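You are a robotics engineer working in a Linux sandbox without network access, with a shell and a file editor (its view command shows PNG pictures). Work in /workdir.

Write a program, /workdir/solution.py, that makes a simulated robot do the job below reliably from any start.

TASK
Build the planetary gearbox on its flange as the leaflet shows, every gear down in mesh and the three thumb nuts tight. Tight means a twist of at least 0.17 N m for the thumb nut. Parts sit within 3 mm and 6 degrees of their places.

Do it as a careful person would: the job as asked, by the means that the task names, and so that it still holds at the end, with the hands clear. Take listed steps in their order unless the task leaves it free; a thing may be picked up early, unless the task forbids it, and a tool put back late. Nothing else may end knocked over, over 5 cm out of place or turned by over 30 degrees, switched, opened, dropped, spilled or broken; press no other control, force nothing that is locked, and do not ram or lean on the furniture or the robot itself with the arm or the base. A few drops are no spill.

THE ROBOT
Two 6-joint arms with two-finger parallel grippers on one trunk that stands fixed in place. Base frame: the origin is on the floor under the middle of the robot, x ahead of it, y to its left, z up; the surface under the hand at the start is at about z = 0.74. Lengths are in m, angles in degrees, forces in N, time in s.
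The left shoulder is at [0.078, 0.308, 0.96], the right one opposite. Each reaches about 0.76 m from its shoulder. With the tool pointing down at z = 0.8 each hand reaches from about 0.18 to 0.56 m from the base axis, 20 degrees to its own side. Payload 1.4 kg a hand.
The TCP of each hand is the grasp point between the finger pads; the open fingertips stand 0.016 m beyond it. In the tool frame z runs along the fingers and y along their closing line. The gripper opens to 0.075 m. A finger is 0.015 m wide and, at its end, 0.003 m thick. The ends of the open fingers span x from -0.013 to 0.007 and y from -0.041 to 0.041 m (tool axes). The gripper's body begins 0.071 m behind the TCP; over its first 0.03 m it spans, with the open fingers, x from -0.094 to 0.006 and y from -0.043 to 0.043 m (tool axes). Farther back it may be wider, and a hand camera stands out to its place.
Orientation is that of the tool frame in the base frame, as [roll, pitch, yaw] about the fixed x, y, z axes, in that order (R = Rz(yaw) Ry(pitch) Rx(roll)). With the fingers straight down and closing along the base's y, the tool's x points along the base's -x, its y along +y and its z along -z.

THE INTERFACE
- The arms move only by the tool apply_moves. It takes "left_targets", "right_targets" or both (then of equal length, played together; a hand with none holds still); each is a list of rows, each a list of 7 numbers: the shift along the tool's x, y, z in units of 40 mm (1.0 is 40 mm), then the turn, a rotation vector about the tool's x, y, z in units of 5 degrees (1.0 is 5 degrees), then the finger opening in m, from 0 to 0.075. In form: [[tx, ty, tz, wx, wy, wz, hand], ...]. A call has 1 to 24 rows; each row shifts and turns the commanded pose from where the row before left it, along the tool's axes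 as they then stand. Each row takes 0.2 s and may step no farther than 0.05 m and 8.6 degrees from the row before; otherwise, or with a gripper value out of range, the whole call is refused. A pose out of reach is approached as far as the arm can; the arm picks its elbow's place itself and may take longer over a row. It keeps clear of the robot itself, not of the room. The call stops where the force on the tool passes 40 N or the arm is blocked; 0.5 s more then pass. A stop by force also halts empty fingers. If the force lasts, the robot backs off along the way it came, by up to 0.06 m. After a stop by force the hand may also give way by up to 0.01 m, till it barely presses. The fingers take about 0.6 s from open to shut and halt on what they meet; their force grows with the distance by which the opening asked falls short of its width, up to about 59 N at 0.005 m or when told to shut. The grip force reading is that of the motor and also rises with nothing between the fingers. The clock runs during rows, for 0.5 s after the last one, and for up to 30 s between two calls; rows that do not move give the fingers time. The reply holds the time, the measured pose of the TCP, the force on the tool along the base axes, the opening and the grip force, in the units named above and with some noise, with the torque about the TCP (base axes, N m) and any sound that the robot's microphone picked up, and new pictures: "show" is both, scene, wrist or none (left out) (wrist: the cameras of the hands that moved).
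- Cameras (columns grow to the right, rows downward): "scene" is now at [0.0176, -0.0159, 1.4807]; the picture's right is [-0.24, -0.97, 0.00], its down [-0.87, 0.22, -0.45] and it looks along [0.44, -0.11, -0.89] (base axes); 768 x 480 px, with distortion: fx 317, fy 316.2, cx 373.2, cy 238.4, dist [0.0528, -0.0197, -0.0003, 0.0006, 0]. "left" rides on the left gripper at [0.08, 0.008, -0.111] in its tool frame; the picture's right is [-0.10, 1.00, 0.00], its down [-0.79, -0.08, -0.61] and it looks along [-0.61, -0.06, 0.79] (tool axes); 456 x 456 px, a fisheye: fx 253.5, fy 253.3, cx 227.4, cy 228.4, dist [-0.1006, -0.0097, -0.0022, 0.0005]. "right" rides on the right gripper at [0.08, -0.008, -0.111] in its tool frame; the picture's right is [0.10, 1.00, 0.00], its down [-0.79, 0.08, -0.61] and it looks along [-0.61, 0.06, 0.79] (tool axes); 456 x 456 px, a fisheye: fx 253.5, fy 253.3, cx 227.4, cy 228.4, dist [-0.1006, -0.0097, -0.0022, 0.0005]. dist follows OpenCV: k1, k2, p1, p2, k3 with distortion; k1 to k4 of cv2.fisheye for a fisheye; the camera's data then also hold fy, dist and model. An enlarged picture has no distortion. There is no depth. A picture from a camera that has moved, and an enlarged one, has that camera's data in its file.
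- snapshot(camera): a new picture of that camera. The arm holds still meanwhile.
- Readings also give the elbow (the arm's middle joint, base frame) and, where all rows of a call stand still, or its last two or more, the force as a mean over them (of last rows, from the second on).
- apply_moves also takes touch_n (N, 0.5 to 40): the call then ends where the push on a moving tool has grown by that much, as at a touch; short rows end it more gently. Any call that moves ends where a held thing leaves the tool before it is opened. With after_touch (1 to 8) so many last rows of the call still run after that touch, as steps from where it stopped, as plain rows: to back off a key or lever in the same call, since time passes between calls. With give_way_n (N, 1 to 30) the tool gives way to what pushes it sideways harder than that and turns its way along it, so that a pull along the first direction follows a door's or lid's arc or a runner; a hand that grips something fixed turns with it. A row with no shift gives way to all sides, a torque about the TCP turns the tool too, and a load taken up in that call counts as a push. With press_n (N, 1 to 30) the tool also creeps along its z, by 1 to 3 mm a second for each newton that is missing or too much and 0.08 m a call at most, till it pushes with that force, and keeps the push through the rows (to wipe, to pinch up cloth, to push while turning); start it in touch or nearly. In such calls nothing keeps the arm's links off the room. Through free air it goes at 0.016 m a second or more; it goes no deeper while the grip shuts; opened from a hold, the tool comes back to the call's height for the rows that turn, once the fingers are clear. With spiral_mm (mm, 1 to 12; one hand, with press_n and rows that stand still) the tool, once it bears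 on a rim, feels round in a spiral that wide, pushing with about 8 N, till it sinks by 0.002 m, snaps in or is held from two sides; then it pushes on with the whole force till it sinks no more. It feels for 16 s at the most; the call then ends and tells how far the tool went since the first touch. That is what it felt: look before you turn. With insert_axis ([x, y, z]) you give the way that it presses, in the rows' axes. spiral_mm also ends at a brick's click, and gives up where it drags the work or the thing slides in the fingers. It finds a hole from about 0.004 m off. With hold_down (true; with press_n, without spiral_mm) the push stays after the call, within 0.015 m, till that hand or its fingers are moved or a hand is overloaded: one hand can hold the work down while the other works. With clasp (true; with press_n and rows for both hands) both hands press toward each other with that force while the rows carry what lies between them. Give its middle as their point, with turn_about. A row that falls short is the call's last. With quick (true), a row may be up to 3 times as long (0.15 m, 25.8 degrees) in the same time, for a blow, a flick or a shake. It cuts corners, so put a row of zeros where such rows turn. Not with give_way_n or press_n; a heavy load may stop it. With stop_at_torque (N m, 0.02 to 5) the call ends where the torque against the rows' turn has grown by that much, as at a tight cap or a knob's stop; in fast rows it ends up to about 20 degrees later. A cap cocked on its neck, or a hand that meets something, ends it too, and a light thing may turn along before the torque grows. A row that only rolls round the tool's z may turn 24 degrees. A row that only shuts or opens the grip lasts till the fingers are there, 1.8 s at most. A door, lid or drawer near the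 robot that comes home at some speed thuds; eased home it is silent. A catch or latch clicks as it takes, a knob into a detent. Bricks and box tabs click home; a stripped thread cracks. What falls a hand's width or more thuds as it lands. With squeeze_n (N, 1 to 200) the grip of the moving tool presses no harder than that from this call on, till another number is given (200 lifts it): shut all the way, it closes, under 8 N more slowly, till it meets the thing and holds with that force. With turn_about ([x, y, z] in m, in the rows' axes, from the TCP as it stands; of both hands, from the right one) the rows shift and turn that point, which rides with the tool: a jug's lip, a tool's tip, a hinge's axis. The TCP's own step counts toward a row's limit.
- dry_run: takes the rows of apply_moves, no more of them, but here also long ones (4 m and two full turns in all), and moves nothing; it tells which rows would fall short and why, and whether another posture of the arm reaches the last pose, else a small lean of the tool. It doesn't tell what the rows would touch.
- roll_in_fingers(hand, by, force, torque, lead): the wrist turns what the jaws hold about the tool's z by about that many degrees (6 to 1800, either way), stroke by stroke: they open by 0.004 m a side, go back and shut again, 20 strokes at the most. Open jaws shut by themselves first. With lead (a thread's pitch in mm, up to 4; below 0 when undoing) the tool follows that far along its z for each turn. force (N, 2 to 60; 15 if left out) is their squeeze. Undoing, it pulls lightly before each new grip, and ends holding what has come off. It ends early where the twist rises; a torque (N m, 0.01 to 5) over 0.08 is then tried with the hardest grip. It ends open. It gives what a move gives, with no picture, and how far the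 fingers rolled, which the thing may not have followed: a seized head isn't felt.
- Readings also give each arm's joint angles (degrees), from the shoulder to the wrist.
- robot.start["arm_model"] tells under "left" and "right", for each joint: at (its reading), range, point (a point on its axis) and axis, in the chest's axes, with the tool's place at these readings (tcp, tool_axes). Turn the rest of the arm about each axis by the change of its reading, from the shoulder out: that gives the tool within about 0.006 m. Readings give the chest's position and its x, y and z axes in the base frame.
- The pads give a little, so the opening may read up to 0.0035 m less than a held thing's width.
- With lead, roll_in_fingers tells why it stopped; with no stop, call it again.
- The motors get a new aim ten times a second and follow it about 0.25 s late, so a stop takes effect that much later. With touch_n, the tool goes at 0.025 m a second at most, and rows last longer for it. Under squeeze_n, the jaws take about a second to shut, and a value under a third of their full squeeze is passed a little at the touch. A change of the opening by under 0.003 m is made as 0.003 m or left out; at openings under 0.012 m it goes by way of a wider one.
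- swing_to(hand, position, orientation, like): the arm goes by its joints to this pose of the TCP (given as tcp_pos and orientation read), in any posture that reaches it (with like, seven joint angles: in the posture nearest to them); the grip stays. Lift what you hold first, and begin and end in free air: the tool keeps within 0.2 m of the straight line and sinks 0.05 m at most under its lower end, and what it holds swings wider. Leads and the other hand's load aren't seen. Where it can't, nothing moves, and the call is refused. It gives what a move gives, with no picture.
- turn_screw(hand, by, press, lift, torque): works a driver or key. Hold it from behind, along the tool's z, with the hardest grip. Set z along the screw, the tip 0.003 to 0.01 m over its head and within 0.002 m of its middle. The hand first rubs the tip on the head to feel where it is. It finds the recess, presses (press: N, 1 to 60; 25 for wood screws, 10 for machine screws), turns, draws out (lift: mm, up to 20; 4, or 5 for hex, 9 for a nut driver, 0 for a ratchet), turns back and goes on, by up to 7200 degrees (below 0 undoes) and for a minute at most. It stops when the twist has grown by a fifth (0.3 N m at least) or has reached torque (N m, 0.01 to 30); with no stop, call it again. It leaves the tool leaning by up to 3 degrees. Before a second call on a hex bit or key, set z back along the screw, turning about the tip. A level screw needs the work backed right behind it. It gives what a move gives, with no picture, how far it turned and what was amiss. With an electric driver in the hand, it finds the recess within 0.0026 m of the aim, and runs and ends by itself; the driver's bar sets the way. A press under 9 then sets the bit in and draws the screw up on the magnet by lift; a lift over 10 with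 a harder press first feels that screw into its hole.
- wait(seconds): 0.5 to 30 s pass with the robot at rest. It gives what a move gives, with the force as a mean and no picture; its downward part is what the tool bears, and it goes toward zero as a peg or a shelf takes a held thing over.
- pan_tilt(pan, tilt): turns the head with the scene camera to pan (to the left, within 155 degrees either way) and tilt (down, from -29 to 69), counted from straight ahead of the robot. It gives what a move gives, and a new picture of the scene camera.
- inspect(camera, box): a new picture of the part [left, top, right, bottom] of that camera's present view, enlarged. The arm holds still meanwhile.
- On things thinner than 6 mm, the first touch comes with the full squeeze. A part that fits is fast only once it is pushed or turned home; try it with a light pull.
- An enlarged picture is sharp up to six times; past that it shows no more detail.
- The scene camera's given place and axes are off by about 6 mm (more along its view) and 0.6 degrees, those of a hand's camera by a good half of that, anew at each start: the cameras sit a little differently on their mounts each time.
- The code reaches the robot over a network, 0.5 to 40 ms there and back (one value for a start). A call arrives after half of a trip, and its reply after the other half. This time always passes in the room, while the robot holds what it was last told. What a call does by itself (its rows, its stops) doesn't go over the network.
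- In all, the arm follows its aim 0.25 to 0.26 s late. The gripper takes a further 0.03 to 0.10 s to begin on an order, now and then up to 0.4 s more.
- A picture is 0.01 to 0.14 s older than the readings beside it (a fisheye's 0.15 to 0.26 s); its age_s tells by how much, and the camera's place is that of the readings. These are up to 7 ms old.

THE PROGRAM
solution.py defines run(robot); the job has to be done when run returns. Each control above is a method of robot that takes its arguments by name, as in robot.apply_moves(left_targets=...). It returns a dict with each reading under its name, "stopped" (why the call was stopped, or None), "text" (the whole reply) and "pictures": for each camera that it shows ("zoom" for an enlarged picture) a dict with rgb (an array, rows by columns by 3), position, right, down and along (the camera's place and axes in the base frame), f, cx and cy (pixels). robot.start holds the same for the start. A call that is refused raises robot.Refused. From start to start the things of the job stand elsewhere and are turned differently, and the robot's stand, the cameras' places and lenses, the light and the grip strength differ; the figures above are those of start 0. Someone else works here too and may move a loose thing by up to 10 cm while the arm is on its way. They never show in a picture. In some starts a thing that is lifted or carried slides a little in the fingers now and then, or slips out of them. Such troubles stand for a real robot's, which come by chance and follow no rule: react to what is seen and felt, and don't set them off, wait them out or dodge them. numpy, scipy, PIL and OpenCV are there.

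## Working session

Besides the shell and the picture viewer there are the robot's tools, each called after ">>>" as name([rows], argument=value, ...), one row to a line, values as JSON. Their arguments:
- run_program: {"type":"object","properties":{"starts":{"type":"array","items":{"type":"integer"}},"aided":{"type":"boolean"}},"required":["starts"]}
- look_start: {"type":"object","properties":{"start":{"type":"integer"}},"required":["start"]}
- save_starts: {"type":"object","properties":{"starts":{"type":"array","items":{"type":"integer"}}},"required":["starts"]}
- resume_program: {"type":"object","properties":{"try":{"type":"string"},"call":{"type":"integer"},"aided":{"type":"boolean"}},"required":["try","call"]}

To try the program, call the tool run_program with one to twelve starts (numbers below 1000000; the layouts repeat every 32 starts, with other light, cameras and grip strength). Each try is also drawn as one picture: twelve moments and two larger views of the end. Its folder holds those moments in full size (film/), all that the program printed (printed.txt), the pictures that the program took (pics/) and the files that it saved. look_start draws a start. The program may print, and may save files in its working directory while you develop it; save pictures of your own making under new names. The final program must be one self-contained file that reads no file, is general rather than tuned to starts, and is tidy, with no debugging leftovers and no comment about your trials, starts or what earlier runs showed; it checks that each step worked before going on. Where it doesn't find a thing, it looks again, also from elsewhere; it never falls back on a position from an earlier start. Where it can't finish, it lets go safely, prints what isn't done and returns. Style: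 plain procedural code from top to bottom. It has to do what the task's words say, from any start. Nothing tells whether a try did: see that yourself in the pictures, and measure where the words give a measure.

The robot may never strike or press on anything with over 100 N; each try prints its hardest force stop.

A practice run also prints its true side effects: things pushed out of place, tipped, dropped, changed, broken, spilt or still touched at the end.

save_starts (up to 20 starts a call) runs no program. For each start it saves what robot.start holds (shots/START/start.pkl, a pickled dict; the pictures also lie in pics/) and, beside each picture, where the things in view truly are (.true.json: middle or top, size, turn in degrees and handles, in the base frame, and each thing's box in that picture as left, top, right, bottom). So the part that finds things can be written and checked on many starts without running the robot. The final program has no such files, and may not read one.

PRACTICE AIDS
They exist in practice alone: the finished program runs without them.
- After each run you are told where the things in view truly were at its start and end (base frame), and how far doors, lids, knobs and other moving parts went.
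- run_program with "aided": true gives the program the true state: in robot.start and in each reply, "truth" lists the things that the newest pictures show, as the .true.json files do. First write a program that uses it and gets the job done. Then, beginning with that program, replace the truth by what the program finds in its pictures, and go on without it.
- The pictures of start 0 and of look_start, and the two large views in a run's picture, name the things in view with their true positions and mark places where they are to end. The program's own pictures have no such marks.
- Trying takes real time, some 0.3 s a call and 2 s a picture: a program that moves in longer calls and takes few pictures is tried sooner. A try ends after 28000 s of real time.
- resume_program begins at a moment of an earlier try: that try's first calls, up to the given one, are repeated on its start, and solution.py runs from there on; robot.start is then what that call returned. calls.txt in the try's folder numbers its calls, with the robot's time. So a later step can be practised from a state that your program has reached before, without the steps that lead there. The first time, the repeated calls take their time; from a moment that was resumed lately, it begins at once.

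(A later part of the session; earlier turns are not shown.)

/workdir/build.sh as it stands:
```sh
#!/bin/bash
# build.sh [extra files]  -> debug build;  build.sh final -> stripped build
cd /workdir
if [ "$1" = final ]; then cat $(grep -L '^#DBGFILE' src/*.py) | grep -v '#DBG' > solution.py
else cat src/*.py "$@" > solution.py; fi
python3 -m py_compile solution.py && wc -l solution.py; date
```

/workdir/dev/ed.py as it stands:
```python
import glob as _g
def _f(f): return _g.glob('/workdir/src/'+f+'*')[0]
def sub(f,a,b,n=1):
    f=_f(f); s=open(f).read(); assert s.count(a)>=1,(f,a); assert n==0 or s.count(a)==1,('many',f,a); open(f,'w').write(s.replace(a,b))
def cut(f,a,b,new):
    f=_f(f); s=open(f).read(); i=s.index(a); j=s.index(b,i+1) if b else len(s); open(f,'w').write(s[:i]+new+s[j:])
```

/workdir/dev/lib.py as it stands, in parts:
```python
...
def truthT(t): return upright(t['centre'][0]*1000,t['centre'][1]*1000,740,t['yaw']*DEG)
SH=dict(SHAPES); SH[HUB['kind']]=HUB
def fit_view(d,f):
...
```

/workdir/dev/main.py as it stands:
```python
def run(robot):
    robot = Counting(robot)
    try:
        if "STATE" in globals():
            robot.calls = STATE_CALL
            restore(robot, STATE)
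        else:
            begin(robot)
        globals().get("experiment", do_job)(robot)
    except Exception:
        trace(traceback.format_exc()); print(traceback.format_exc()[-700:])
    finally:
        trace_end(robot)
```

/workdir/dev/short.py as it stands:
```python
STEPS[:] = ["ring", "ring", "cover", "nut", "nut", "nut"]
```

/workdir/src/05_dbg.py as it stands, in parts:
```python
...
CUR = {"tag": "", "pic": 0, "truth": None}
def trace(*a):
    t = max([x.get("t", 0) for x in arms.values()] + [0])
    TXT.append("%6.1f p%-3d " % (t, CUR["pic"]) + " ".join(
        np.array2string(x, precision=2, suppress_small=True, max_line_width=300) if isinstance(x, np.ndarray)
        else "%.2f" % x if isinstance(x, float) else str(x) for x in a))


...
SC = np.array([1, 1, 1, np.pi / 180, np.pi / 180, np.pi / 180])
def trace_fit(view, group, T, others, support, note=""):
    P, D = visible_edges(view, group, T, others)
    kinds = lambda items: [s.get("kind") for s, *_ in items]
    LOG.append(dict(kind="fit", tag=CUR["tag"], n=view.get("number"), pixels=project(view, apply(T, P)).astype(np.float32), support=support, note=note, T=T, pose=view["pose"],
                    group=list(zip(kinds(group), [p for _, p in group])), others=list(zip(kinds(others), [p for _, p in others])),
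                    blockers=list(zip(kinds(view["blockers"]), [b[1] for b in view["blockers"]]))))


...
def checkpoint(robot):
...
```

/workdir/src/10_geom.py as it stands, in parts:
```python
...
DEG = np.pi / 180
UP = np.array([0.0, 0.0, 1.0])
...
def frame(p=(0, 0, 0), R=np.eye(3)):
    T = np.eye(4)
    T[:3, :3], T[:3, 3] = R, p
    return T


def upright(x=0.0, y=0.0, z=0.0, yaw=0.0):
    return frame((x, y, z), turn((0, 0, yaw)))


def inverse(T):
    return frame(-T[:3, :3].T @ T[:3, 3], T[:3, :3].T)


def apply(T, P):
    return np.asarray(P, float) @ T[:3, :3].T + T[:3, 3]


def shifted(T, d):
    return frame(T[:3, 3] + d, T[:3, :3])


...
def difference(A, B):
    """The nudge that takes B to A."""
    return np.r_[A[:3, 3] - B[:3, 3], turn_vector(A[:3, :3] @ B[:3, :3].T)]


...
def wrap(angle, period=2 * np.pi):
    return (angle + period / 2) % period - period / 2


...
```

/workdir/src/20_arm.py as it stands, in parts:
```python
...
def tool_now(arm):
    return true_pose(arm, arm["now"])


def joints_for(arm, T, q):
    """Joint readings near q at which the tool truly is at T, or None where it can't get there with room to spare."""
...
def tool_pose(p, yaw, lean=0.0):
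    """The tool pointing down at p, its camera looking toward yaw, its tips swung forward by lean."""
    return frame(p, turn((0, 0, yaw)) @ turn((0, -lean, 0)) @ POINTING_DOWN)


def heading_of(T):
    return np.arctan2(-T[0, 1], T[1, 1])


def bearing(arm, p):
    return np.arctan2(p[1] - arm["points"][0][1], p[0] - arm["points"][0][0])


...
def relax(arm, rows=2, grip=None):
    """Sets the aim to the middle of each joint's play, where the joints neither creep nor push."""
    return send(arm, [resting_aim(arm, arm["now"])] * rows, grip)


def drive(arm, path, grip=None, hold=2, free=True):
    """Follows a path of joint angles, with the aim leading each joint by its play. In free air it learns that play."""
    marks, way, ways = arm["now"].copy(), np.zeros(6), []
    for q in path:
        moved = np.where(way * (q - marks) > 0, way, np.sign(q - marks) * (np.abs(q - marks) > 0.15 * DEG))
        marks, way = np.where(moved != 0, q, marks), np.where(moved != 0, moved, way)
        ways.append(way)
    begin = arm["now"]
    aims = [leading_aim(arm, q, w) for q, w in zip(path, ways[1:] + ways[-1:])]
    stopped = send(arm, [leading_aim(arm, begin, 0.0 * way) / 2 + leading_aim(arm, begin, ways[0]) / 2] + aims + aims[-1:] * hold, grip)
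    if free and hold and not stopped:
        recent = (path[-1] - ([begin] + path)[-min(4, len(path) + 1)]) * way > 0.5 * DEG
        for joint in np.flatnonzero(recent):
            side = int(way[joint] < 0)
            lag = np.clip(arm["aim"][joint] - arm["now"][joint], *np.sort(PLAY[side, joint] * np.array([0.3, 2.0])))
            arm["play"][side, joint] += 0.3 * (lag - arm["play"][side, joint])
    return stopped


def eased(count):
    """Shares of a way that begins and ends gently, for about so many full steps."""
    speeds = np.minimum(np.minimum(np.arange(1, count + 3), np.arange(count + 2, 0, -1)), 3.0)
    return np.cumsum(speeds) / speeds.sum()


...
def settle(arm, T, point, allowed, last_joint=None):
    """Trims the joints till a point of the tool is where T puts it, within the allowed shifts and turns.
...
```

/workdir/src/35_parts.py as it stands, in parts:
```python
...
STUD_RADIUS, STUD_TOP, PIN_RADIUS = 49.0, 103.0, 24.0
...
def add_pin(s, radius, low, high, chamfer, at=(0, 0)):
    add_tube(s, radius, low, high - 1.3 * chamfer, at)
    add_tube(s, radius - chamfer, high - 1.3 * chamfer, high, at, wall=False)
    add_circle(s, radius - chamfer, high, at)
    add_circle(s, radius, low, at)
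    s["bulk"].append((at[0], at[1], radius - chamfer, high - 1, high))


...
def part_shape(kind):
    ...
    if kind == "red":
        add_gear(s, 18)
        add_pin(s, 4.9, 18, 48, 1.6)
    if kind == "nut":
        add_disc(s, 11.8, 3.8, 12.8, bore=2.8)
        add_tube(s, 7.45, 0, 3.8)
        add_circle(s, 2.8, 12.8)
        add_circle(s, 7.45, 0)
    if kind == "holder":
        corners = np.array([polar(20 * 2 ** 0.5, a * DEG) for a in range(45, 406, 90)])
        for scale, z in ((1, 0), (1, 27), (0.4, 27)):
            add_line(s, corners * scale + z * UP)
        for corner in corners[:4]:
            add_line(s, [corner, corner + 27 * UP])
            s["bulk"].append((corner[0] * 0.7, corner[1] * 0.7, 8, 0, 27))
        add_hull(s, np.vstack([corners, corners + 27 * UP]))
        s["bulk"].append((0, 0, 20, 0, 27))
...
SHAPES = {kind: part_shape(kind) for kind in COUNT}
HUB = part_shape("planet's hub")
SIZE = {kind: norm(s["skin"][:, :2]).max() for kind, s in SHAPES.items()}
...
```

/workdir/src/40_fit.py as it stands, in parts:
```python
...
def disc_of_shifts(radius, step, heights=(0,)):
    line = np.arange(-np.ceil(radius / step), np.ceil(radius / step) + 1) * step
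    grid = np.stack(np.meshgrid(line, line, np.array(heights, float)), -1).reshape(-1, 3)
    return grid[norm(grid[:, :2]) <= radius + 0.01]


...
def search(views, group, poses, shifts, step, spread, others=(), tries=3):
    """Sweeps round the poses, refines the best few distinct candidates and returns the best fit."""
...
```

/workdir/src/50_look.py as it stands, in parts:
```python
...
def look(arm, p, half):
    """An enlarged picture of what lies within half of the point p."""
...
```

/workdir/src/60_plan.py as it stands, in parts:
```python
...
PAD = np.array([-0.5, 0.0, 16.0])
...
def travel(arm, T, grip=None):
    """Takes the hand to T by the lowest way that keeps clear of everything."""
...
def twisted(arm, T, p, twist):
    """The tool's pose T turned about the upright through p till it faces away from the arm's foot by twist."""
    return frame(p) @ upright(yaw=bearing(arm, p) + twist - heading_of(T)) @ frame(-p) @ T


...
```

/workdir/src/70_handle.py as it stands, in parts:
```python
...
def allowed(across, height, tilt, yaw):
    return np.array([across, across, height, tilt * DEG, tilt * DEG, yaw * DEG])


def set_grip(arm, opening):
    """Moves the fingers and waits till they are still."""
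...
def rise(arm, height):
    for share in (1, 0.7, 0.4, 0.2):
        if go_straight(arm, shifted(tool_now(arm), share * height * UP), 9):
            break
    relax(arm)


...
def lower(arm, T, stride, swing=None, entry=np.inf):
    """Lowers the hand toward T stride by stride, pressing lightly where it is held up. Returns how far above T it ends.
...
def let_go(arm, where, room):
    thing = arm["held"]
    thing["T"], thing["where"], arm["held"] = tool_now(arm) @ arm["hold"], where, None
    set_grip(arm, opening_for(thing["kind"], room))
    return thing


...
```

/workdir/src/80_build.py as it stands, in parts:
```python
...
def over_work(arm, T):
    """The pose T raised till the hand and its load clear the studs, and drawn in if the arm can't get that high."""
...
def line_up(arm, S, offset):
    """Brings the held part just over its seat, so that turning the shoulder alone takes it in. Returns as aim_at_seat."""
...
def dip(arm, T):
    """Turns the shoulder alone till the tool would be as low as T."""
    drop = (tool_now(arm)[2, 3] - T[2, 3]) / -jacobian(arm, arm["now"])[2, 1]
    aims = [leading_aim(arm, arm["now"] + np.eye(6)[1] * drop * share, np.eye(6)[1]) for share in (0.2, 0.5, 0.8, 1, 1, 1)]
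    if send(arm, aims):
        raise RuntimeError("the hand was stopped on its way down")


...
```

View /tmp/p.png

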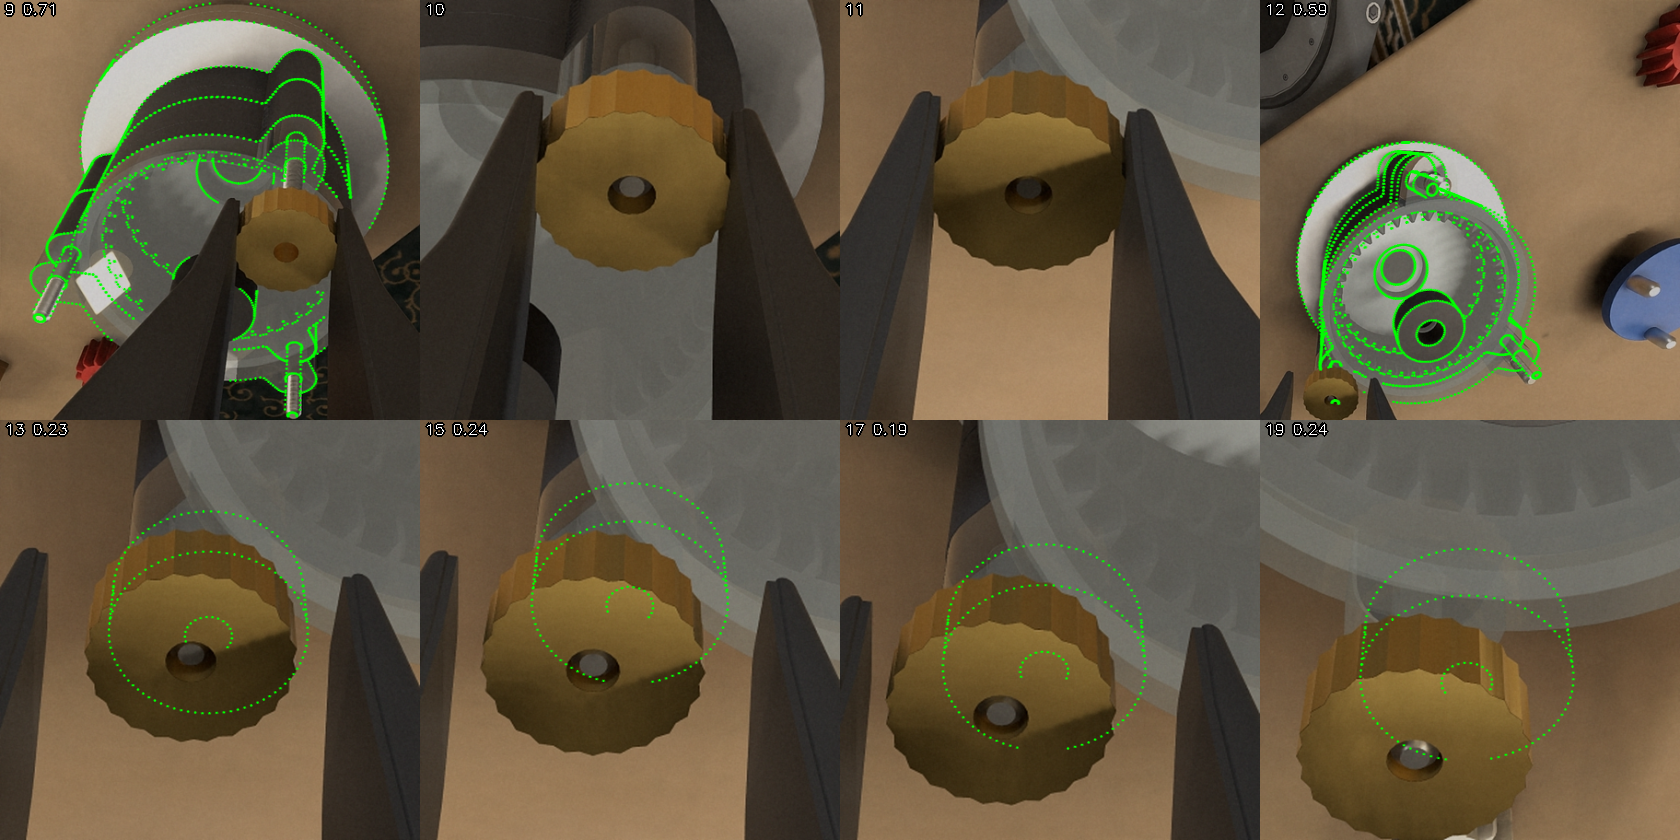

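```bash
cd /workdir && python3 - <<'E'
exec(open('dev/ed.py').read())
sub('20_arm','def drive(arm, path, grip=None, hold=2, free=True):','def drive(arm, path, grip=None, hold=2, free=True, **options):')
sub('20_arm','+ aims + aims[-1:] * hold, grip)','+ aims + aims[-1:] * hold, grip, **options)')
sub('20_arm','np.array([0.3, 2.0])','np.array([-0.2, 2.0])')
sub('35_parts','''    if kind == "holder":''','''    if kind == "stud's tip":
        add_pin(s, 2.5, -5, 0, 1.0)
    if kind == "holder":''')
sub('35_parts','''HUB = part_shape("planet's hub")''','''HUB, TIP = part_shape("planet's hub"), part_shape("stud's tip")''')
E
sed -i "s/SH\[HUB\['kind'\]\]=HUB/SH[HUB['kind']]=HUB; SH[TIP['kind']]=TIP/" dev/lib.py
cat > dev/nut1.py <<'E'


def stroke(arm, T, p, angle, free=False, **options):
    q, path = arm["now"], []
    about = lambda a: frame(p) @ upright(yaw=a) @ frame(-p) @ T
    for share in eased(int(abs(angle) / (7.5 * DEG))):
        q = joints_for(arm, about(angle * share), q)
        path.append(q)
    stopped = drive(arm, path, free=free, **options)
    trace("   stroke", angle / DEG, stopped, difference(tool_now(arm), about(angle)) / SC, "lead", (arm["aim"] - arm["now"]) / DEG, "M", arm["moment"], "F", arm["force"], "w", arm["width"])
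    return stopped


def see_nut(arm, near):
    view = look(arm, near[:3, 3] + 8 * UP, 22)
    group = [(SHAPES["nut"], np.eye(4))]
    T, support, _ = search([view], group, [near], disc_of_shifts(8, 1.0), 1.0, allowed(4, 1.0, 0.7, 3))
    trace_fit(view, group, T, [], support, "nut")
    tip, tip_support, _ = search([view], [(TIP, np.eye(4))], [T @ frame(14 * UP)], np.outer(np.arange(-4, 4, 0.25), T[:3, 2]), 0.3, allowed(0.15, 3, 0.1, 0.1), [(SHAPES["nut"], T)])
    trace_fit(view, [(TIP, np.eye(4))], tip, [(SHAPES["nut"], T)], tip_support, "tip")
    height = STUD_TOP - (inverse(T) @ tip)[2, 3]
    trace("NUT height", float(height), "sup", support, tip_support, difference(T, near) / SC, "truth", [(t["centre"], t["yaw"]) for t in CUR["truth"] or [] if t["name"] in ("thumb nut", "gearbox flange")])
    return height


def screw_on(arm, S):
    S = twisted(arm, S @ inverse(arm["hold"]), S[:3, 3], 105 * DEG) @ arm["hold"]
    travel(arm, over_work(arm, shifted(S, 16 * UP) @ inverse(arm["hold"])))
    T, S, depth = line_up(arm, S, np.zeros(3))
    dip(arm, shifted(T, (depth - 3) * UP))
    left = lower(arm, T, 5)
    trace("NUT left", float(left))
    N = T @ arm["hold"]
    p = N[:3, 3]
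    U = shifted(T, (left - 1) * UP)
    height = left + 87
    for k in range(16):
        stopped = stroke(arm, twisted(arm, U, p, 105 * DEG), p, -210 * DEG, stop_at_torque=0.2)
        relax(arm)
        if arm["held"]:
            let_go(arm, "stack", 7)
        else:
            set_grip(arm, 38)
        height = see_nut(arm, shifted(N, (height - 87) * UP))
        U = shifted(T, (np.clip(height - 87, 0, 6) + 1.5) * UP)
        twist = wrap(heading_of(tool_now(arm)) - bearing(arm, p))
        stroke(arm, twisted(arm, U, p, twist), p, 105 * DEG - twist, True)
        see_nut(arm, shifted(N, (height - 87) * UP))
        set_grip(arm, 0)
        if stopped:
            checkpoint(arm["robot"])
            if height < 87.6:
                break
    for k in range(14):
        stroke(arm, twisted(arm, U, p, (105 - 2 * k) * DEG), p, -2 * DEG)
        look(arm, p, 90)
        trace("truth", [(t["centre"], t["yaw"]) for t in CUR["truth"] or [] if t["name"] in ("thumb nut", "gearbox flange")])
    relax(arm)
    set_grip(arm, 38)
    see_nut(arm, N)
    rise(arm, 40)
E
cat >> dev/nut1.py <<'E'
    raise RuntimeError("end of experiment")
E
./build.sh /tmp/state.py dev/short.py dev/nut1.py dev/main.py
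```

```text
2038 solution.py
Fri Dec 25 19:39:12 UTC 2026
```

>>> resume_program(try="015_start3", call=255, aided=true)

```text
start 3: the program ran to its end; ended at 658 s after 161 calls; force stops 0; side effects: none; picture: runs/017_start3/film.png
truly, at the start (base frame, m): gearbox flange middle [0.465, 0.041, 0.791], turned 86.0 degrees; bronze bush middle [0.551, 0.349, 0.749], turned -115.0 degrees; blue output carrier middle [0.399, 0.176, 0.763], turned 135.0 degrees; orange sun carrier middle [0.389, -0.371, 0.76], turned -57.0 degrees; ring gear middle [0.558, 0.239, 0.753], turned -72.0 degrees; planet gear middle [0.323, 0.32, 0.749], turned 19.0 degrees; planet gear middle [0.451, 0.491, 0.749], turned -170.0 degrees; planet gear middle [0.3, 0.37, 0.749], turned 83.0 degrees; ring gear middle [0.464, -0.143, 0.753], turned 96.0 degrees; planet gear middle [0.422, -0.24, 0.749], turned -58.0 degrees; planet gear middle [0.368, -0.11, 0.749], turned -172.0 degrees; planet gear middle [0.565, -0.227, 0.749], turned 113.0 degrees; red sun gear middle [0.289, 0.189, 0.764], turned 1.0 degrees; gearbox cover middle [0.309, 0.058, 0.753], turned -74.0 degrees; thumb nut middle [0.622, -0.045, 0.746], turned 171.0 degrees; thumb nut middle [0.299, -0.135, 0.746], turned -57.0 degrees
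truly, at the end (base frame, m): gearbox flange middle [0.323, 0.038, 0.791], turned 71.0 degrees; bronze bush middle [0.551, 0.349, 0.749], turned -115.0 degrees; blue output carrier middle [0.399, 0.176, 0.763], turned 135.0 degrees; orange sun carrier middle [0.389, -0.371, 0.76], turned -57.0 degrees; ring gear middle [0.328, 0.043, 0.799], turned -49.0 degrees; planet gear middle [0.323, 0.32, 0.749], turned 19.0 degrees; planet gear middle [0.451, 0.491, 0.749], turned -170.0 degrees; planet gear middle [0.3, 0.37, 0.749], turned 83.0 degrees; ring gear middle [0.317, 0.04, 0.773], turned 71.0 degrees; planet gear middle [0.368, -0.11, 0.749], turned -172.0 degrees; red sun gear middle [0.289, 0.189, 0.764], turned 1.0 degrees; gearbox cover middle [0.328, 0.043, 0.825], turned -49.0 degrees; thumb nut middle [0.622, -0.045, 0.746], turned 171.0 degrees; thumb nut middle [0.332, -0.01, 0.834], turned 59.0 degrees; thumb nut middle [0.441, -0.443, 0.746], turned 34.0 degrees; carrier holder middle [0.344, 0.255, 0.753], turned -90.0 degrees
Traceback (most recent call last):
  File "solution.py", line 2034, in run
    globals().get("experiment", do_job)(robot)
    ~~~~~~~~~~~~~~~~~~~~~~~~~~~~~~~~~~~^^^^^^^
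  File "solution.py", line 1951, in do_job
    build_next()
    ~~~~~~~~~~^^
  File "solution.py", line 1895, in build_next
    return screw_on(arm, S)
  File "solution.py", line 2025, in screw_on
    raise RuntimeError("end of experiment")
RuntimeError: end of experiment
```

```bash
cd /workdir; r=$(ls -d runs/017*); grep -E 'NUT|stroke|truth|STOP|Error' $r/log.txt | sed 's/\[\[0.622[^)]*), //; s/(\[0.622[^)]*), //' | cut -c1-260
```

```text
 425.9 p9   NUT left 5.75
 433.6 p9      stroke -210.00 None [ 0.74 -1.74 -0.54 -0.09  0.18  0.52] lead [-0.17 -1.56  0.74 -0.87  0.73  1.55] M [ 0.34 -0.07  0.08] F [ 4.7   3.72 -0.15] w 22.70
 436.1 p10  NUT height 91.48 sup 0.51 0.99 [-1.19 -0.02 -0.37  0.2   0.06  0.  ] truth [([0.319, 0.045, 0.791], 73.0), ([0.33, -0.003, 0.838], -148.0), ([0.441, -0.443, 0.746], 34.0)]
 444.1 p10     stroke 209.41 None [-1.25  0.92  0.01  0.02  0.27 -0.03] lead [ 0.08 -1.51  0.84 -0.97 -0.39 -0.84] M [-0.1   0.04 -0.08] F [ 4.9   6.48 -0.53] w 37.60
 444.1 p11  NUT height 91.43 sup 0.48 0.98 [ 0.97 -1.48  0.01  0.09  0.09  0.  ] truth [([0.319, 0.045, 0.791], 73.0), ([0.33, -0.003, 0.838], -148.0), ([0.441, -0.443, 0.746], 34.0)]
 457.6 p11     stroke -210.00 None [-0.   -5.94 -0.18 -1.17  0.39  0.29] lead [-0.07 -1.57  0.98 -2.02  0.05  1.41] M [ 0.23 -0.01  0.08] F [4.92 2.73 0.29] w 22.70
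 460.0 p12  NUT height 91.05 sup 0.55 0.98 [-3.31 -3.67 -0.07  0.16  0.03 -0.  ] truth [([0.319, 0.042, 0.791], 70.0), ([0.327, -0.006, 0.837], 2.0), ([0.441, -0.443, 0.746], 34.0)]
 467.9 p12     stroke 209.74 None [-0.32  0.25 -0.74 -0.23  0.3  -0.04] lead [ 0.19 -1.8   1.12 -1.22 -0.52 -0.79] M [-0.1   0.03 -0.03] F [ 4.82  5.47 -0.56] w 37.60
 467.9 p13  NUT height 91.09 sup 0.54 0.99 [-2.2  -4.85  0.11 -0.01  0.06  0.  ] truth [([0.319, 0.042, 0.791], 70.0), ([0.327, -0.006, 0.837], 3.0), ([0.441, -0.443, 0.746], 34.0)]
 478.7 p13     stroke -210.00 None [ 1.   -4.92 -0.45 -0.77  0.05  0.39] lead [-0.05 -1.56  0.84 -1.47  0.13  1.54] M [ 0.26 -0.07  0.09] F [ 5.12  3.52 -0.08] w 22.70
 481.1 p14  NUT height 90.53 sup 0.56 0.93 [-0.8  -4.67 -0.03  0.09  0.04  0.  ] truth [([0.32, 0.041, 0.791], 70.0), ([0.329, -0.007, 0.837], 154.0), ([0.441, -0.443, 0.746], 34.0)]
 489.0 p14     stroke 209.74 None [-0.6   0.74 -0.26  0.09  0.24 -0.04] lead [ 0.17 -1.67  0.99 -1.05 -0.37 -0.82] M [-0.09  0.02 -0.05] F [ 4.8   5.72 -0.62] w 37.60
 489.0 p15  NUT height 90.40 sup 0.48 0.98 [-0.4  -5.11 -0.01  0.13  0.03 -0.  ] truth [([0.32, 0.041, 0.791], 70.0), ([0.329, -0.007, 0.837], 154.0), ([0.441, -0.443, 0.746], 34.0)]
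 497.7 p15  STOP/SOUND right stopped in row 19 (right hand): the torque grew by the amount asked; the commanded pose is now the measured one []
 498.4 p15     stroke -210.00 stopped in row 19 (right hand): the torque grew by the amount asked; the commanded pose is now the measured one [ 0.08 -2.91 -0.33  0.32  0.94 97.68] lead [ 0.06 -0.02 -0.02  0.08  0.1   0.42] M [0.01 0.07 0.  ] F [ 1.3 -0.6  0.5]
 500.9 p16  NUT height 90.28 sup 0.49 0.93 [-3.03 -8.69 -0.12  0.08  0.2   0.01] truth [([0.319, 0.039, 0.791], 68.0), ([0.326, -0.009, 0.837], 42.0), ([0.441, -0.443, 0.746], 34.0)]
 508.3 p16     stroke 112.42 None [-0.8  -1.01 -0.2   0.15  0.21 -0.5 ] lead [ 0.3  -1.39  0.56 -0.84 -0.37 -1.18] M [ 0.02 -0.1  -0.09] F [ 3.96  4.51 -0.58] w 37.80
 508.3 p17  NUT height 90.29 sup 0.53 0.97 [-2.79 -7.89  0.05 -0.08  0.11  0.  ] truth [([0.319, 0.039, 0.791], 68.0), ([0.326, -0.009, 0.837], 42.0), ([0.441, -0.443, 0.746], 34.0)]
 521.9 p17     stroke -210.00 None [-0.52 -7.09  0.99 -1.12  0.62  0.26] lead [ 0.09 -1.46  0.99 -2.41  0.24  1.54] M [ 0.28 -0.05  0.07] F [4.82 2.79 0.48] w 22.20
 524.4 p18  NUT height 89.86 sup 0.54 0.96 [-1.29 -7.77 -0.01  0.1   0.04  0.  ] truth [([0.32, 0.039, 0.791], 69.0), ([0.328, -0.01, 0.836], -165.0), ([0.441, -0.443, 0.746], 34.0)]
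 532.4 p18     stroke 210.06 None [-0.72 -0.18 -0.86  0.    0.28 -0.2 ] lead [ 0.23 -1.63  0.79 -0.99 -0.39 -1.07] M [-0.03 -0.03 -0.07] F [ 4.56  5.82 -0.5 ] w 38.30
 532.4 p19  NUT height 89.85 sup 0.50 0.97 [-0.24 -8.87  0.21  0.03 -0.03 -0.  ] truth [([0.321, 0.039, 0.791], 69.0), ([0.328, -0.01, 0.836], -164.0), ([0.441, -0.443, 0.746], 34.0)]
 540.7 p19  STOP/SOUND right stopped in row 18 (right hand): the torque grew by the amount asked; the commanded pose is now the measured one []
 541.5 p19     stroke -210.00 stopped in row 18 (right hand): the torque grew by the amount asked; the commanded pose is now the measured one [ 1.08 -4.11 -0.38  0.21  1.12 98.55] lead [ 0.09 -0.02  0.    0.09  0.1   0.49] M [0.   0.1  0.02] F [0.6 0.3 0.6] w 
 543.9 p20  NUT height 89.25 sup 0.24 0.18 [ 0.42  2.9   0.07 -0.06  0.03  0.  ] truth [([0.32, 0.038, 0.791], 68.0), ([0.327, -0.011, 0.836], 85.0), ([0.441, -0.443, 0.746], 34.0)]
 548.6 p20     stroke 111.60 None [-1.94 -1.91 -1.17 -0.46  0.52 -0.24] lead [ 0.2  -1.71  0.78 -1.47 -0.48 -1.19] M [ 0.01 -0.04 -0.05] F [ 4.25  5.31 -0.63] w 38.10
 548.6 p21  NUT height 89.84 sup 0.23 0.33 [ 7.22  0.98 -0.08  0.03 -0.01 -0.  ] truth [([0.32, 0.038, 0.791], 68.0), ([0.327, -0.011, 0.836], 85.0), ([0.441, -0.443, 0.746], 34.0)]
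 558.8 p21     stroke -210.00 None [-1.74 -9.8   0.57 -1.67  0.4   0.62] lead [ 0.03 -1.21  0.45 -2.56 -0.34  1.83] M [ 0.22 -0.03  0.11] F [4.63 2.59 0.33] w 22.20
 561.3 p22  NUT height 86.43 sup 0.28 0.30 [-6.09 -4.99 -0.18 -0.02 -0.01  0.  ] truth [([0.319, 0.038, 0.791], 67.0), ([0.325, -0.011, 0.835], -128.0), ([0.441, -0.443, 0.746], 34.0)]
 569.1 p22     stroke 209.62 None [-2.57 -2.6  -0.85 -0.23  1.05  0.03] lead [ 0.43 -1.58  0.67 -1.83  0.08 -0.77] M [-0.08  0.04 -0.08] F [ 4.43  5.46 -0.57] w 38.30
 569.1 p23  NUT height 89.99 sup 0.24 0.17 [ 1.93  3.07  0.04 -0.02  0.    0.  ] truth [([0.319, 0.038, 0.791], 67.0), ([0.325, -0.011, 0.835], -120.0), ([0.441, -0.443, 0.746], 34.0)]
 581.1 p23     stroke -210.00 None [ 0.27 -8.68  1.21 -1.48  0.25  0.29] lead [ 0.12 -1.36  0.83 -2.67 -0.28  1.6 ] M [ 0.26 -0.03  0.12] F [4.66 2.55 0.73] w 22.70
 583.7 p24  NUT height 87.82 sup 0.27 0.37 [-3.1   3.36  0.15 -0.02 -0.02 -0.  ] truth [([0.321, 0.037, 0.791], 69.0), ([0.328, -0.011, 0.835], 31.0), ([0.441, -0.443, 0.746], 34.0)]
 591.5 p24     stroke 209.95 None [-0.03 -2.8  -1.24 -0.35  0.44 -0.35] lead [ 0.5  -1.74  0.72 -1.57 -0.48 -1.01] M [ 0.   -0.05 -0.07] F [ 4.45  4.88 -0.26] w 37.80
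 591.5 p25  NUT height 89.07 sup 0.23 0.24 [2.13 3.78 0.09 0.01 0.03 0.  ] truth [([0.321, 0.037, 0.791], 69.0), ([0.328, -0.011, 0.835], 38.0), ([0.441, -0.443, 0.746], 34.0)]
 601.5 p25     stroke -210.00 None [ 1.08 -9.64  0.74 -1.68  0.32  0.38] lead [ 0.25 -1.6   1.05 -2.96 -0.39  1.82] M [0.23 0.04 0.12] F [5.05 3.4  0.42] w 22.70
 604.0 p26  NUT height 89.52 sup 0.31 0.28 [-3.87  3.46 -0.01 -0.08  0.02  0.  ] truth [([0.321, 0.037, 0.791], 69.0), ([0.328, -0.011, 0.835], -171.0), ([0.441, -0.443, 0.746], 34.0)]
 611.8 p26     stroke 209.86 None [ 1.26 -3.38 -0.85 -0.26  0.59 -0.45] lead [ 0.77 -1.84  0.93 -1.83 -0.31 -0.85] M [-0.08  0.05 -0.09] F [ 4.72  5.43 -0.52] w 37.60
 611.8 p27  NUT height 89.66 sup 0.29 0.25 [ 6.15  2.15 -0.02 -0.04  0.    0.  ] truth [([0.321, 0.037, 0.791], 69.0), ([0.328, -0.011, 0.835], -166.0), ([0.441, -0.443, 0.746], 34.0)]
 621.0 p27  STOP/SOUND right stopped in row 19 (right hand): the torque grew by the amount asked; the commanded pose is now the measured one []
 621.8 p27     stroke -210.00 stopped in row 19 (right hand): the torque grew by the amount asked; the commanded pose is now the measured one [  2.09  -4.95  -0.62   0.32   1.45 100.68] lead [ 0.05 -0.    0.    0.22  0.1   0.69] M [0.09 0.18 0.05] F [ 1.8  1.4
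 624.2 p28  NUT height 87.05 sup 0.24 0.27 [-5.22 -3.98 -0.1   0.06 -0.   -0.  ] truth [([0.322, 0.037, 0.791], 69.0), ([0.33, -0.011, 0.834], 87.0), ([0.441, -0.443, 0.746], 34.0)]
 628.8 p28     stroke 109.52 None [-0.93 -1.01 -0.27  0.01  0.43 -0.31] lead [ 0.32 -1.67  0.75 -1.55 -0.27 -1.12] M [ 0.02 -0.05 -0.1 ] F [ 3.98  4.96 -0.53] w 38.30
 628.8 p29  NUT height 87.95 sup 0.48 0.83 [ 0.44 -9.58  0.27  0.09 -0.04 -0.  ] truth [([0.322, 0.037, 0.791], 69.0), ([0.33, -0.011, 0.834], 87.0), ([0.441, -0.443, 0.746], 34.0)]
 632.0 p29     stroke -2.00 None [-4.15 -5.94 -0.48 -1.17  0.94 -0.6 ] lead [ 0.25  1.22 -1.38 -2.73  0.09  0.2 ] M [ 0.05 -0.04  0.1 ] F [-5.97 -8.5   0.85] w 22.00
 632.0 p30  truth [([0.322, 0.038, 0.791], 70.0), ([0.331, -0.01, 0.834], 84.0), ([0.441, -0.443, 0.746], 34.0)]
 633.6 p30     stroke -2.00 None [-3.68 -6.19 -0.38 -1.15  0.98 -0.53] lead [ 0.02  1.21 -1.34 -2.77  0.13  0.36] M [-0.01  0.01  0.08] F [-6.26 -7.79  0.03] w 22.00
 633.6 p31  truth [([0.322, 0.038, 0.791], 70.0), ([0.331, -0.01, 0.834], 83.0), ([0.441, -0.443, 0.746], 34.0)]
 635.1 p31     stroke -2.00 None [-3.68 -5.72 -0.76 -1.15  0.97 -0.55] lead [ 0.31  1.11 -1.28 -2.72  0.13  0.3 ] M [-0.05 -0.01  0.05] F [-5.82 -8.35  0.89] w 22.00
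 635.1 p32  truth [([0.322, 0.038, 0.791], 70.0), ([0.331, -0.01, 0.834], 81.0), ([0.441, -0.443, 0.746], 34.0)]
 636.7 p32     stroke -2.00 None [-2.91 -6.24 -0.61 -0.99  0.93 -0.14] lead [ 0.14  1.31 -1.55 -2.49  0.19  0.87] M [-0.07  0.1   0.08] F [-5.42 -6.97  0.77] w 22.00
 636.7 p33  truth [([0.322, 0.038, 0.791], 70.0), ([0.331, -0.01, 0.834], 79.0), ([0.441, -0.443, 0.746], 34.0)]
 638.3 p33     stroke -2.00 None [-3.55 -5.44 -0.62 -1.    0.92 -0.44] lead [ 0.32  1.2  -1.4  -2.54  0.83  0.42] M [-0.02  0.17  0.06] F [-5.6  -7.92  0.43] w 22.00
 638.3 p34  truth [([0.322, 0.038, 0.791], 70.0), ([0.331, -0.01, 0.834], 77.0), ([0.441, -0.443, 0.746], 34.0)]
 639.9 p34     stroke -2.00 None [-2.87 -5.62 -0.65 -0.95  0.9  -0.34] lead [ 0.09  1.21 -1.41 -2.48  0.18  0.62] M [0.01 0.07 0.05] F [-5.95 -8.4   0.71] w 22.00
 639.9 p35  truth [([0.322, 0.038, 0.791], 70.0), ([0.331, -0.01, 0.834], 75.0), ([0.441, -0.443, 0.746], 34.0)]
 641.4 p35     stroke -2.00 None [-3.15 -4.97 -0.55 -0.85  0.79  0.06] lead [ 0.32  1.33 -1.6  -2.27  0.82  0.92] M [-0.02  0.34  0.09] F [-4.52 -7.15  0.77] w 22.00
 641.4 p36  truth [([0.322, 0.038, 0.791], 70.0), ([0.331, -0.01, 0.834], 73.0), ([0.441, -0.443, 0.746], 34.0)]
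 643.0 p36     stroke -2.00 None [-2.59 -5.71 -0.88 -0.7   0.67  0.3 ] lead [ 0.11  1.56 -2.06 -1.85  0.15  1.28] M [-0.26  0.28  0.1 ] F [-4.21 -6.68  0.36] w 22.00
 643.0 p37  truth [([0.322, 0.038, 0.792], 70.0), ([0.331, -0.01, 0.834], 72.0), ([0.441, -0.443, 0.746], 34.0)]
 644.6 p37     stroke -2.00 None [-3.   -4.52 -0.53 -0.81  0.55 -0.43] lead [ 0.24  1.31 -1.6  -2.07 -0.01  0.35] M [0.25 0.13 0.08] F [-5.69 -9.04  0.07] w 22.00
 644.6 p38  truth [([0.322, 0.038, 0.791], 70.0), ([0.331, -0.01, 0.834], 69.0), ([0.441, -0.443, 0.746], 34.0)]
 646.2 p38     stroke -2.00 None [-2.44 -4.7  -0.51 -0.82  0.54 -0.34] lead [-0.02  1.28 -1.55 -2.09 -0.02  0.51] M [-0.04  0.2   0.06] F [-5.07 -7.24 -0.22] w 21.80
 646.2 p39  truth [([0.322, 0.038, 0.792], 70.0), ([0.331, -0.01, 0.834], 67.0), ([0.441, -0.443, 0.746], 34.0)]
 647.7 p39     stroke -2.00 None [-2.7  -4.01 -0.31 -0.72  0.37 -0.01] lead [-0.15  1.42 -1.75 -1.85 -0.11  0.71] M [0.02 0.24 0.06] F [-4.68 -7.53  0.38] w 21.80
 647.7 p40  truth [([0.322, 0.038, 0.791], 70.0), ([0.331, -0.01, 0.834], 65.0), ([0.441, -0.443, 0.746], 34.0)]
 649.3 p40     stroke -2.00 None [-1.9  -4.01 -0.24 -0.93  0.48 -0.48] lead [-0.06  1.04 -1.12 -2.33 -0.14  0.33] M [ 0.23 -0.06  0.05] F [-6.57 -8.88  0.08] w 21.80
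 649.3 p41  truth [([0.323, 0.038, 0.792], 70.0), ([0.331, -0.01, 0.835], 63.0), ([0.441, -0.443, 0.746], 34.0)]
 650.9 p41     stroke -2.00 None [-1.65 -4.12 -0.43 -0.82  0.48 -0.37] lead [ 0.    1.11 -1.28 -2.16 -0.73  0.5 ] M [ 0.2  -0.11  0.1 ] F [-6.58 -8.62 -0.28] w 21.80
 650.9 p42  truth [([0.323, 0.038, 0.792], 70.0), ([0.331, -0.01, 0.834], 61.0), ([0.441, -0.443, 0.746], 34.0)]
 652.5 p42     stroke -2.00 None [-1.34 -3.84 -0.33 -0.8   0.41 -0.46] lead [-0.    1.07 -1.19 -2.14 -0.12  0.41] M [0.03 0.05 0.09] F [-4.36 -6.52 -0.01] w 21.80
 652.5 p43  truth [([0.323, 0.038, 0.792], 71.0), ([0.332, -0.01, 0.834], 59.0), ([0.441, -0.443, 0.746], 34.0)]
 654.9 p44  NUT height 88.55 sup 0.29 0.23 [-4.89 -5.01 -0.06 -0.04  0.03  0.  ] truth [([0.323, 0.038, 0.791], 71.0), ([0.332, -0.01, 0.834], 59.0), ([0.441, -0.443, 0.746], 34.0)]
    raise RuntimeError("end of experiment")
RuntimeError: end of experiment
```

```bash
cd /workdir && cat > dev/nut1.py <<'E'


FULL_TWIST = 105 * DEG


def twist_of(arm):
    return wrap(heading_of(tool_now(arm)) - bearing(arm, apply(tool_now(arm), PAD)))


def stroke(arm, T, p, angle, free=False, **options):
    q, path = arm["now"], []
    about = lambda a: frame(p) @ upright(yaw=a) @ frame(-p) @ T
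    for share in eased(int(abs(angle) / (7.5 * DEG))):
        q = joints_for(arm, about(angle * share), q)
        path.append(q)
    stopped = drive(arm, path, free=free, **options)
    trace("   stroke %.0f" % (angle / DEG), bool(stopped), (difference(tool_now(arm), about(angle)) / SC)[[0, 1, 2, 5]], "lead", (arm["aim"] - arm["now"])[3:] / DEG, "M", float(arm["moment"][2]), "w", arm["width"])
    return stopped


def see_nut(arm, near):
    view = look(arm, near[:3, 3] + 8 * UP, 24)
    group = [(SHAPES["nut"], np.eye(4))]
    T, support, _ = search([view], group, [near], disc_of_shifts(10, 1.0), 1.0, allowed(4, 1.0, 0.7, 3))
    trace_fit(view, group, T, [], support, "nut")
    tip, tip_support, _ = search([view], [(TIP, np.eye(4))], [T @ frame(14 * UP)], np.outer(np.arange(-4, 4, 0.25), T[:3, 2]), 0.3, allowed(0.15, 3, 0.1, 0.1), [(SHAPES["nut"], T)])
    trace_fit(view, [(TIP, np.eye(4))], tip, [(SHAPES["nut"], T)], tip_support, "tip")
    height = STUD_TOP - (inverse(T) @ tip)[2, 3]
    trace("NUT height", float(height), "sup", support, tip_support, difference(T, near)[:3], "truth", [(t["centre"], t["yaw"]) for t in CUR["truth"] or [] if t["name"] in ("thumb nut", "gearbox flange") and t["centre"][2] > .78])
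    return T[:3, 3], height


def screw_on(arm, S):
    S = twisted(arm, S @ inverse(arm["hold"]), S[:3, 3], FULL_TWIST) @ arm["hold"]
    travel(arm, over_work(arm, shifted(S, 16 * UP) @ inverse(arm["hold"])))
    T, S, depth = line_up(arm, S, np.zeros(3))
    dip(arm, shifted(T, (depth - 3) * UP))
    left = lower(arm, T, 5)
    trace("NUT left", float(left))
    floor = (T @ arm["hold"])[2, 3] - 87
    stroke(arm, shifted(T, (left - 1) * UP), (T @ arm["hold"])[:3, 3], -2 * FULL_TWIST)
    relax(arm)
    let_go(arm, "stack", 10)
    height = 91.5
    gripping = lambda p, heading: tool_pose((p[0], p[1], floor + height + 5.5), heading) @ frame(-PAD)
    for k in range(16):
        p = apply(tool_now(arm), PAD)
        stroke(arm, gripping(p, heading_of(tool_now(arm))), p, FULL_TWIST - twist_of(arm), True)
        relax(arm)
        p, height = see_nut(arm, upright(p[0], p[1], floor + height))
        U = gripping(p, bearing(arm, p) + FULL_TWIST)
        settle(arm, U, PAD, allowed(1.0, 1.5, 0.8, 3))
        set_grip(arm, 0)
        if height > 87.35:
            stroke(arm, U, p, -min(2 * FULL_TWIST, (height - 87.1) / 0.8 * 2 * np.pi), stop_at_torque=0.4)
        else:
            more = 0
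            for j in range(0, 208, 4):
                stroke(arm, twisted(arm, U, p, FULL_TWIST - j * DEG), p, -4 * DEG)
                more += arm["moment"][2] > 0.22
                if more:
                    look(arm, p, 90)
                    trace("truth", [(t["centre"], t["yaw"]) for t in CUR["truth"] or [] if t["name"] in ("thumb nut", "gearbox flange") and t["centre"][2] > .78])
                if more > 6:
                    relax(arm)
                    set_grip(arm, 44)
                    p = apply(tool_now(arm), PAD)
                    see_nut(arm, upright(p[0], p[1], floor + height))
                    rise(arm, 40)
                    raise RuntimeError("end of experiment")
        relax(arm)
        set_grip(arm, 44)
E
./build.sh /tmp/state.py dev/short.py dev/nut1.py dev/main.py
```

```text
2048 solution.py
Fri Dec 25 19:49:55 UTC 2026
```

>>> resume_program(try="015_start3", call=255, aided=true)

```text
start 3: the program ran to its end; ended at 839 s after 258 calls; force stops 0; side effects: none; picture: runs/018_start3/film.png
truly, at the start (base frame, m): gearbox flange middle [0.465, 0.041, 0.791], turned 86.0 degrees; bronze bush middle [0.551, 0.349, 0.749], turned -115.0 degrees; blue output carrier middle [0.399, 0.176, 0.763], turned 135.0 degrees; orange sun carrier middle [0.389, -0.371, 0.76], turned -57.0 degrees; ring gear middle [0.558, 0.239, 0.753], turned -72.0 degrees; planet gear middle [0.323, 0.32, 0.749], turned 19.0 degrees; planet gear middle [0.451, 0.491, 0.749], turned -170.0 degrees; planet gear middle [0.3, 0.37, 0.749], turned 83.0 degrees; ring gear middle [0.464, -0.143, 0.753], turned 96.0 degrees; planet gear middle [0.422, -0.24, 0.749], turned -58.0 degrees; planet gear middle [0.368, -0.11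, 0.749], turned -172.0 degrees; planet gear middle [0.565, -0.227, 0.749], turned 113.0 degrees; red sun gear middle [0.289, 0.189, 0.764], turned 1.0 degrees; gearbox cover middle [0.309, 0.058, 0.753], turned -74.0 degrees; thumb nut middle [0.622, -0.045, 0.746], turned 171.0 degrees; thumb nut middle [0.299, -0.135, 0.746], turned -57.0 degrees
truly, at the end (base frame, m): gearbox flange middle [0.281, -0.054, 0.791], turned 147.0 degrees; bronze bush middle [0.551, 0.349, 0.749], turned -115.0 degrees; blue output carrier middle [0.399, 0.176, 0.763], turned 135.0 degrees; orange sun carrier middle [0.389, -0.371, 0.76], turned -57.0 degrees; ring gear middle [0.279, -0.048, 0.799], turned 27.0 degrees; planet gear middle [0.323, 0.32, 0.749], turned 19.0 degrees; planet gear middle [0.451, 0.491, 0.749], turned -170.0 degrees; planet gear middle [0.3, 0.37, 0.749], turned 83.0 degrees; ring gear middle [0.278, -0.059, 0.773], turned 147.0 degrees; planet gear middle [0.422, -0.24, 0.749], turned -58.0 degrees; planet gear middle [0.329, -0.165, 0.749], turned -144.0 degrees; planet gear middle [0.565, -0.227, 0.749], turned 113.0 degrees; red sun gear middle [0.289, 0.189, 0.764], turned 1.0 degrees; gearbox cover middle [0.279, -0.048, 0.825], turned 27.0 degrees; thumb nut middle [0.33, -0.056, 0.833], turned 107.0 degrees; thumb nut middle [0.441, -0.443, 0.746], turned 34.0 degrees
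Traceback (most recent call last):
  File "solution.py", line 2044, in run
    globals().get("experiment", do_job)(robot)
    ~~~~~~~~~~~~~~~~~~~~~~~~~~~~~~~~~~~^^^^^^^
  File "solution.py", line 1951, in do_job
    build_next()
    ~~~~~~~~~~^^
  File "solution.py", line 1895, in build_next
    return screw_on(arm, S)
  File "solution.py", line 2033, in screw_on
    raise RuntimeError("end of experiment")
RuntimeError: end of experiment
```

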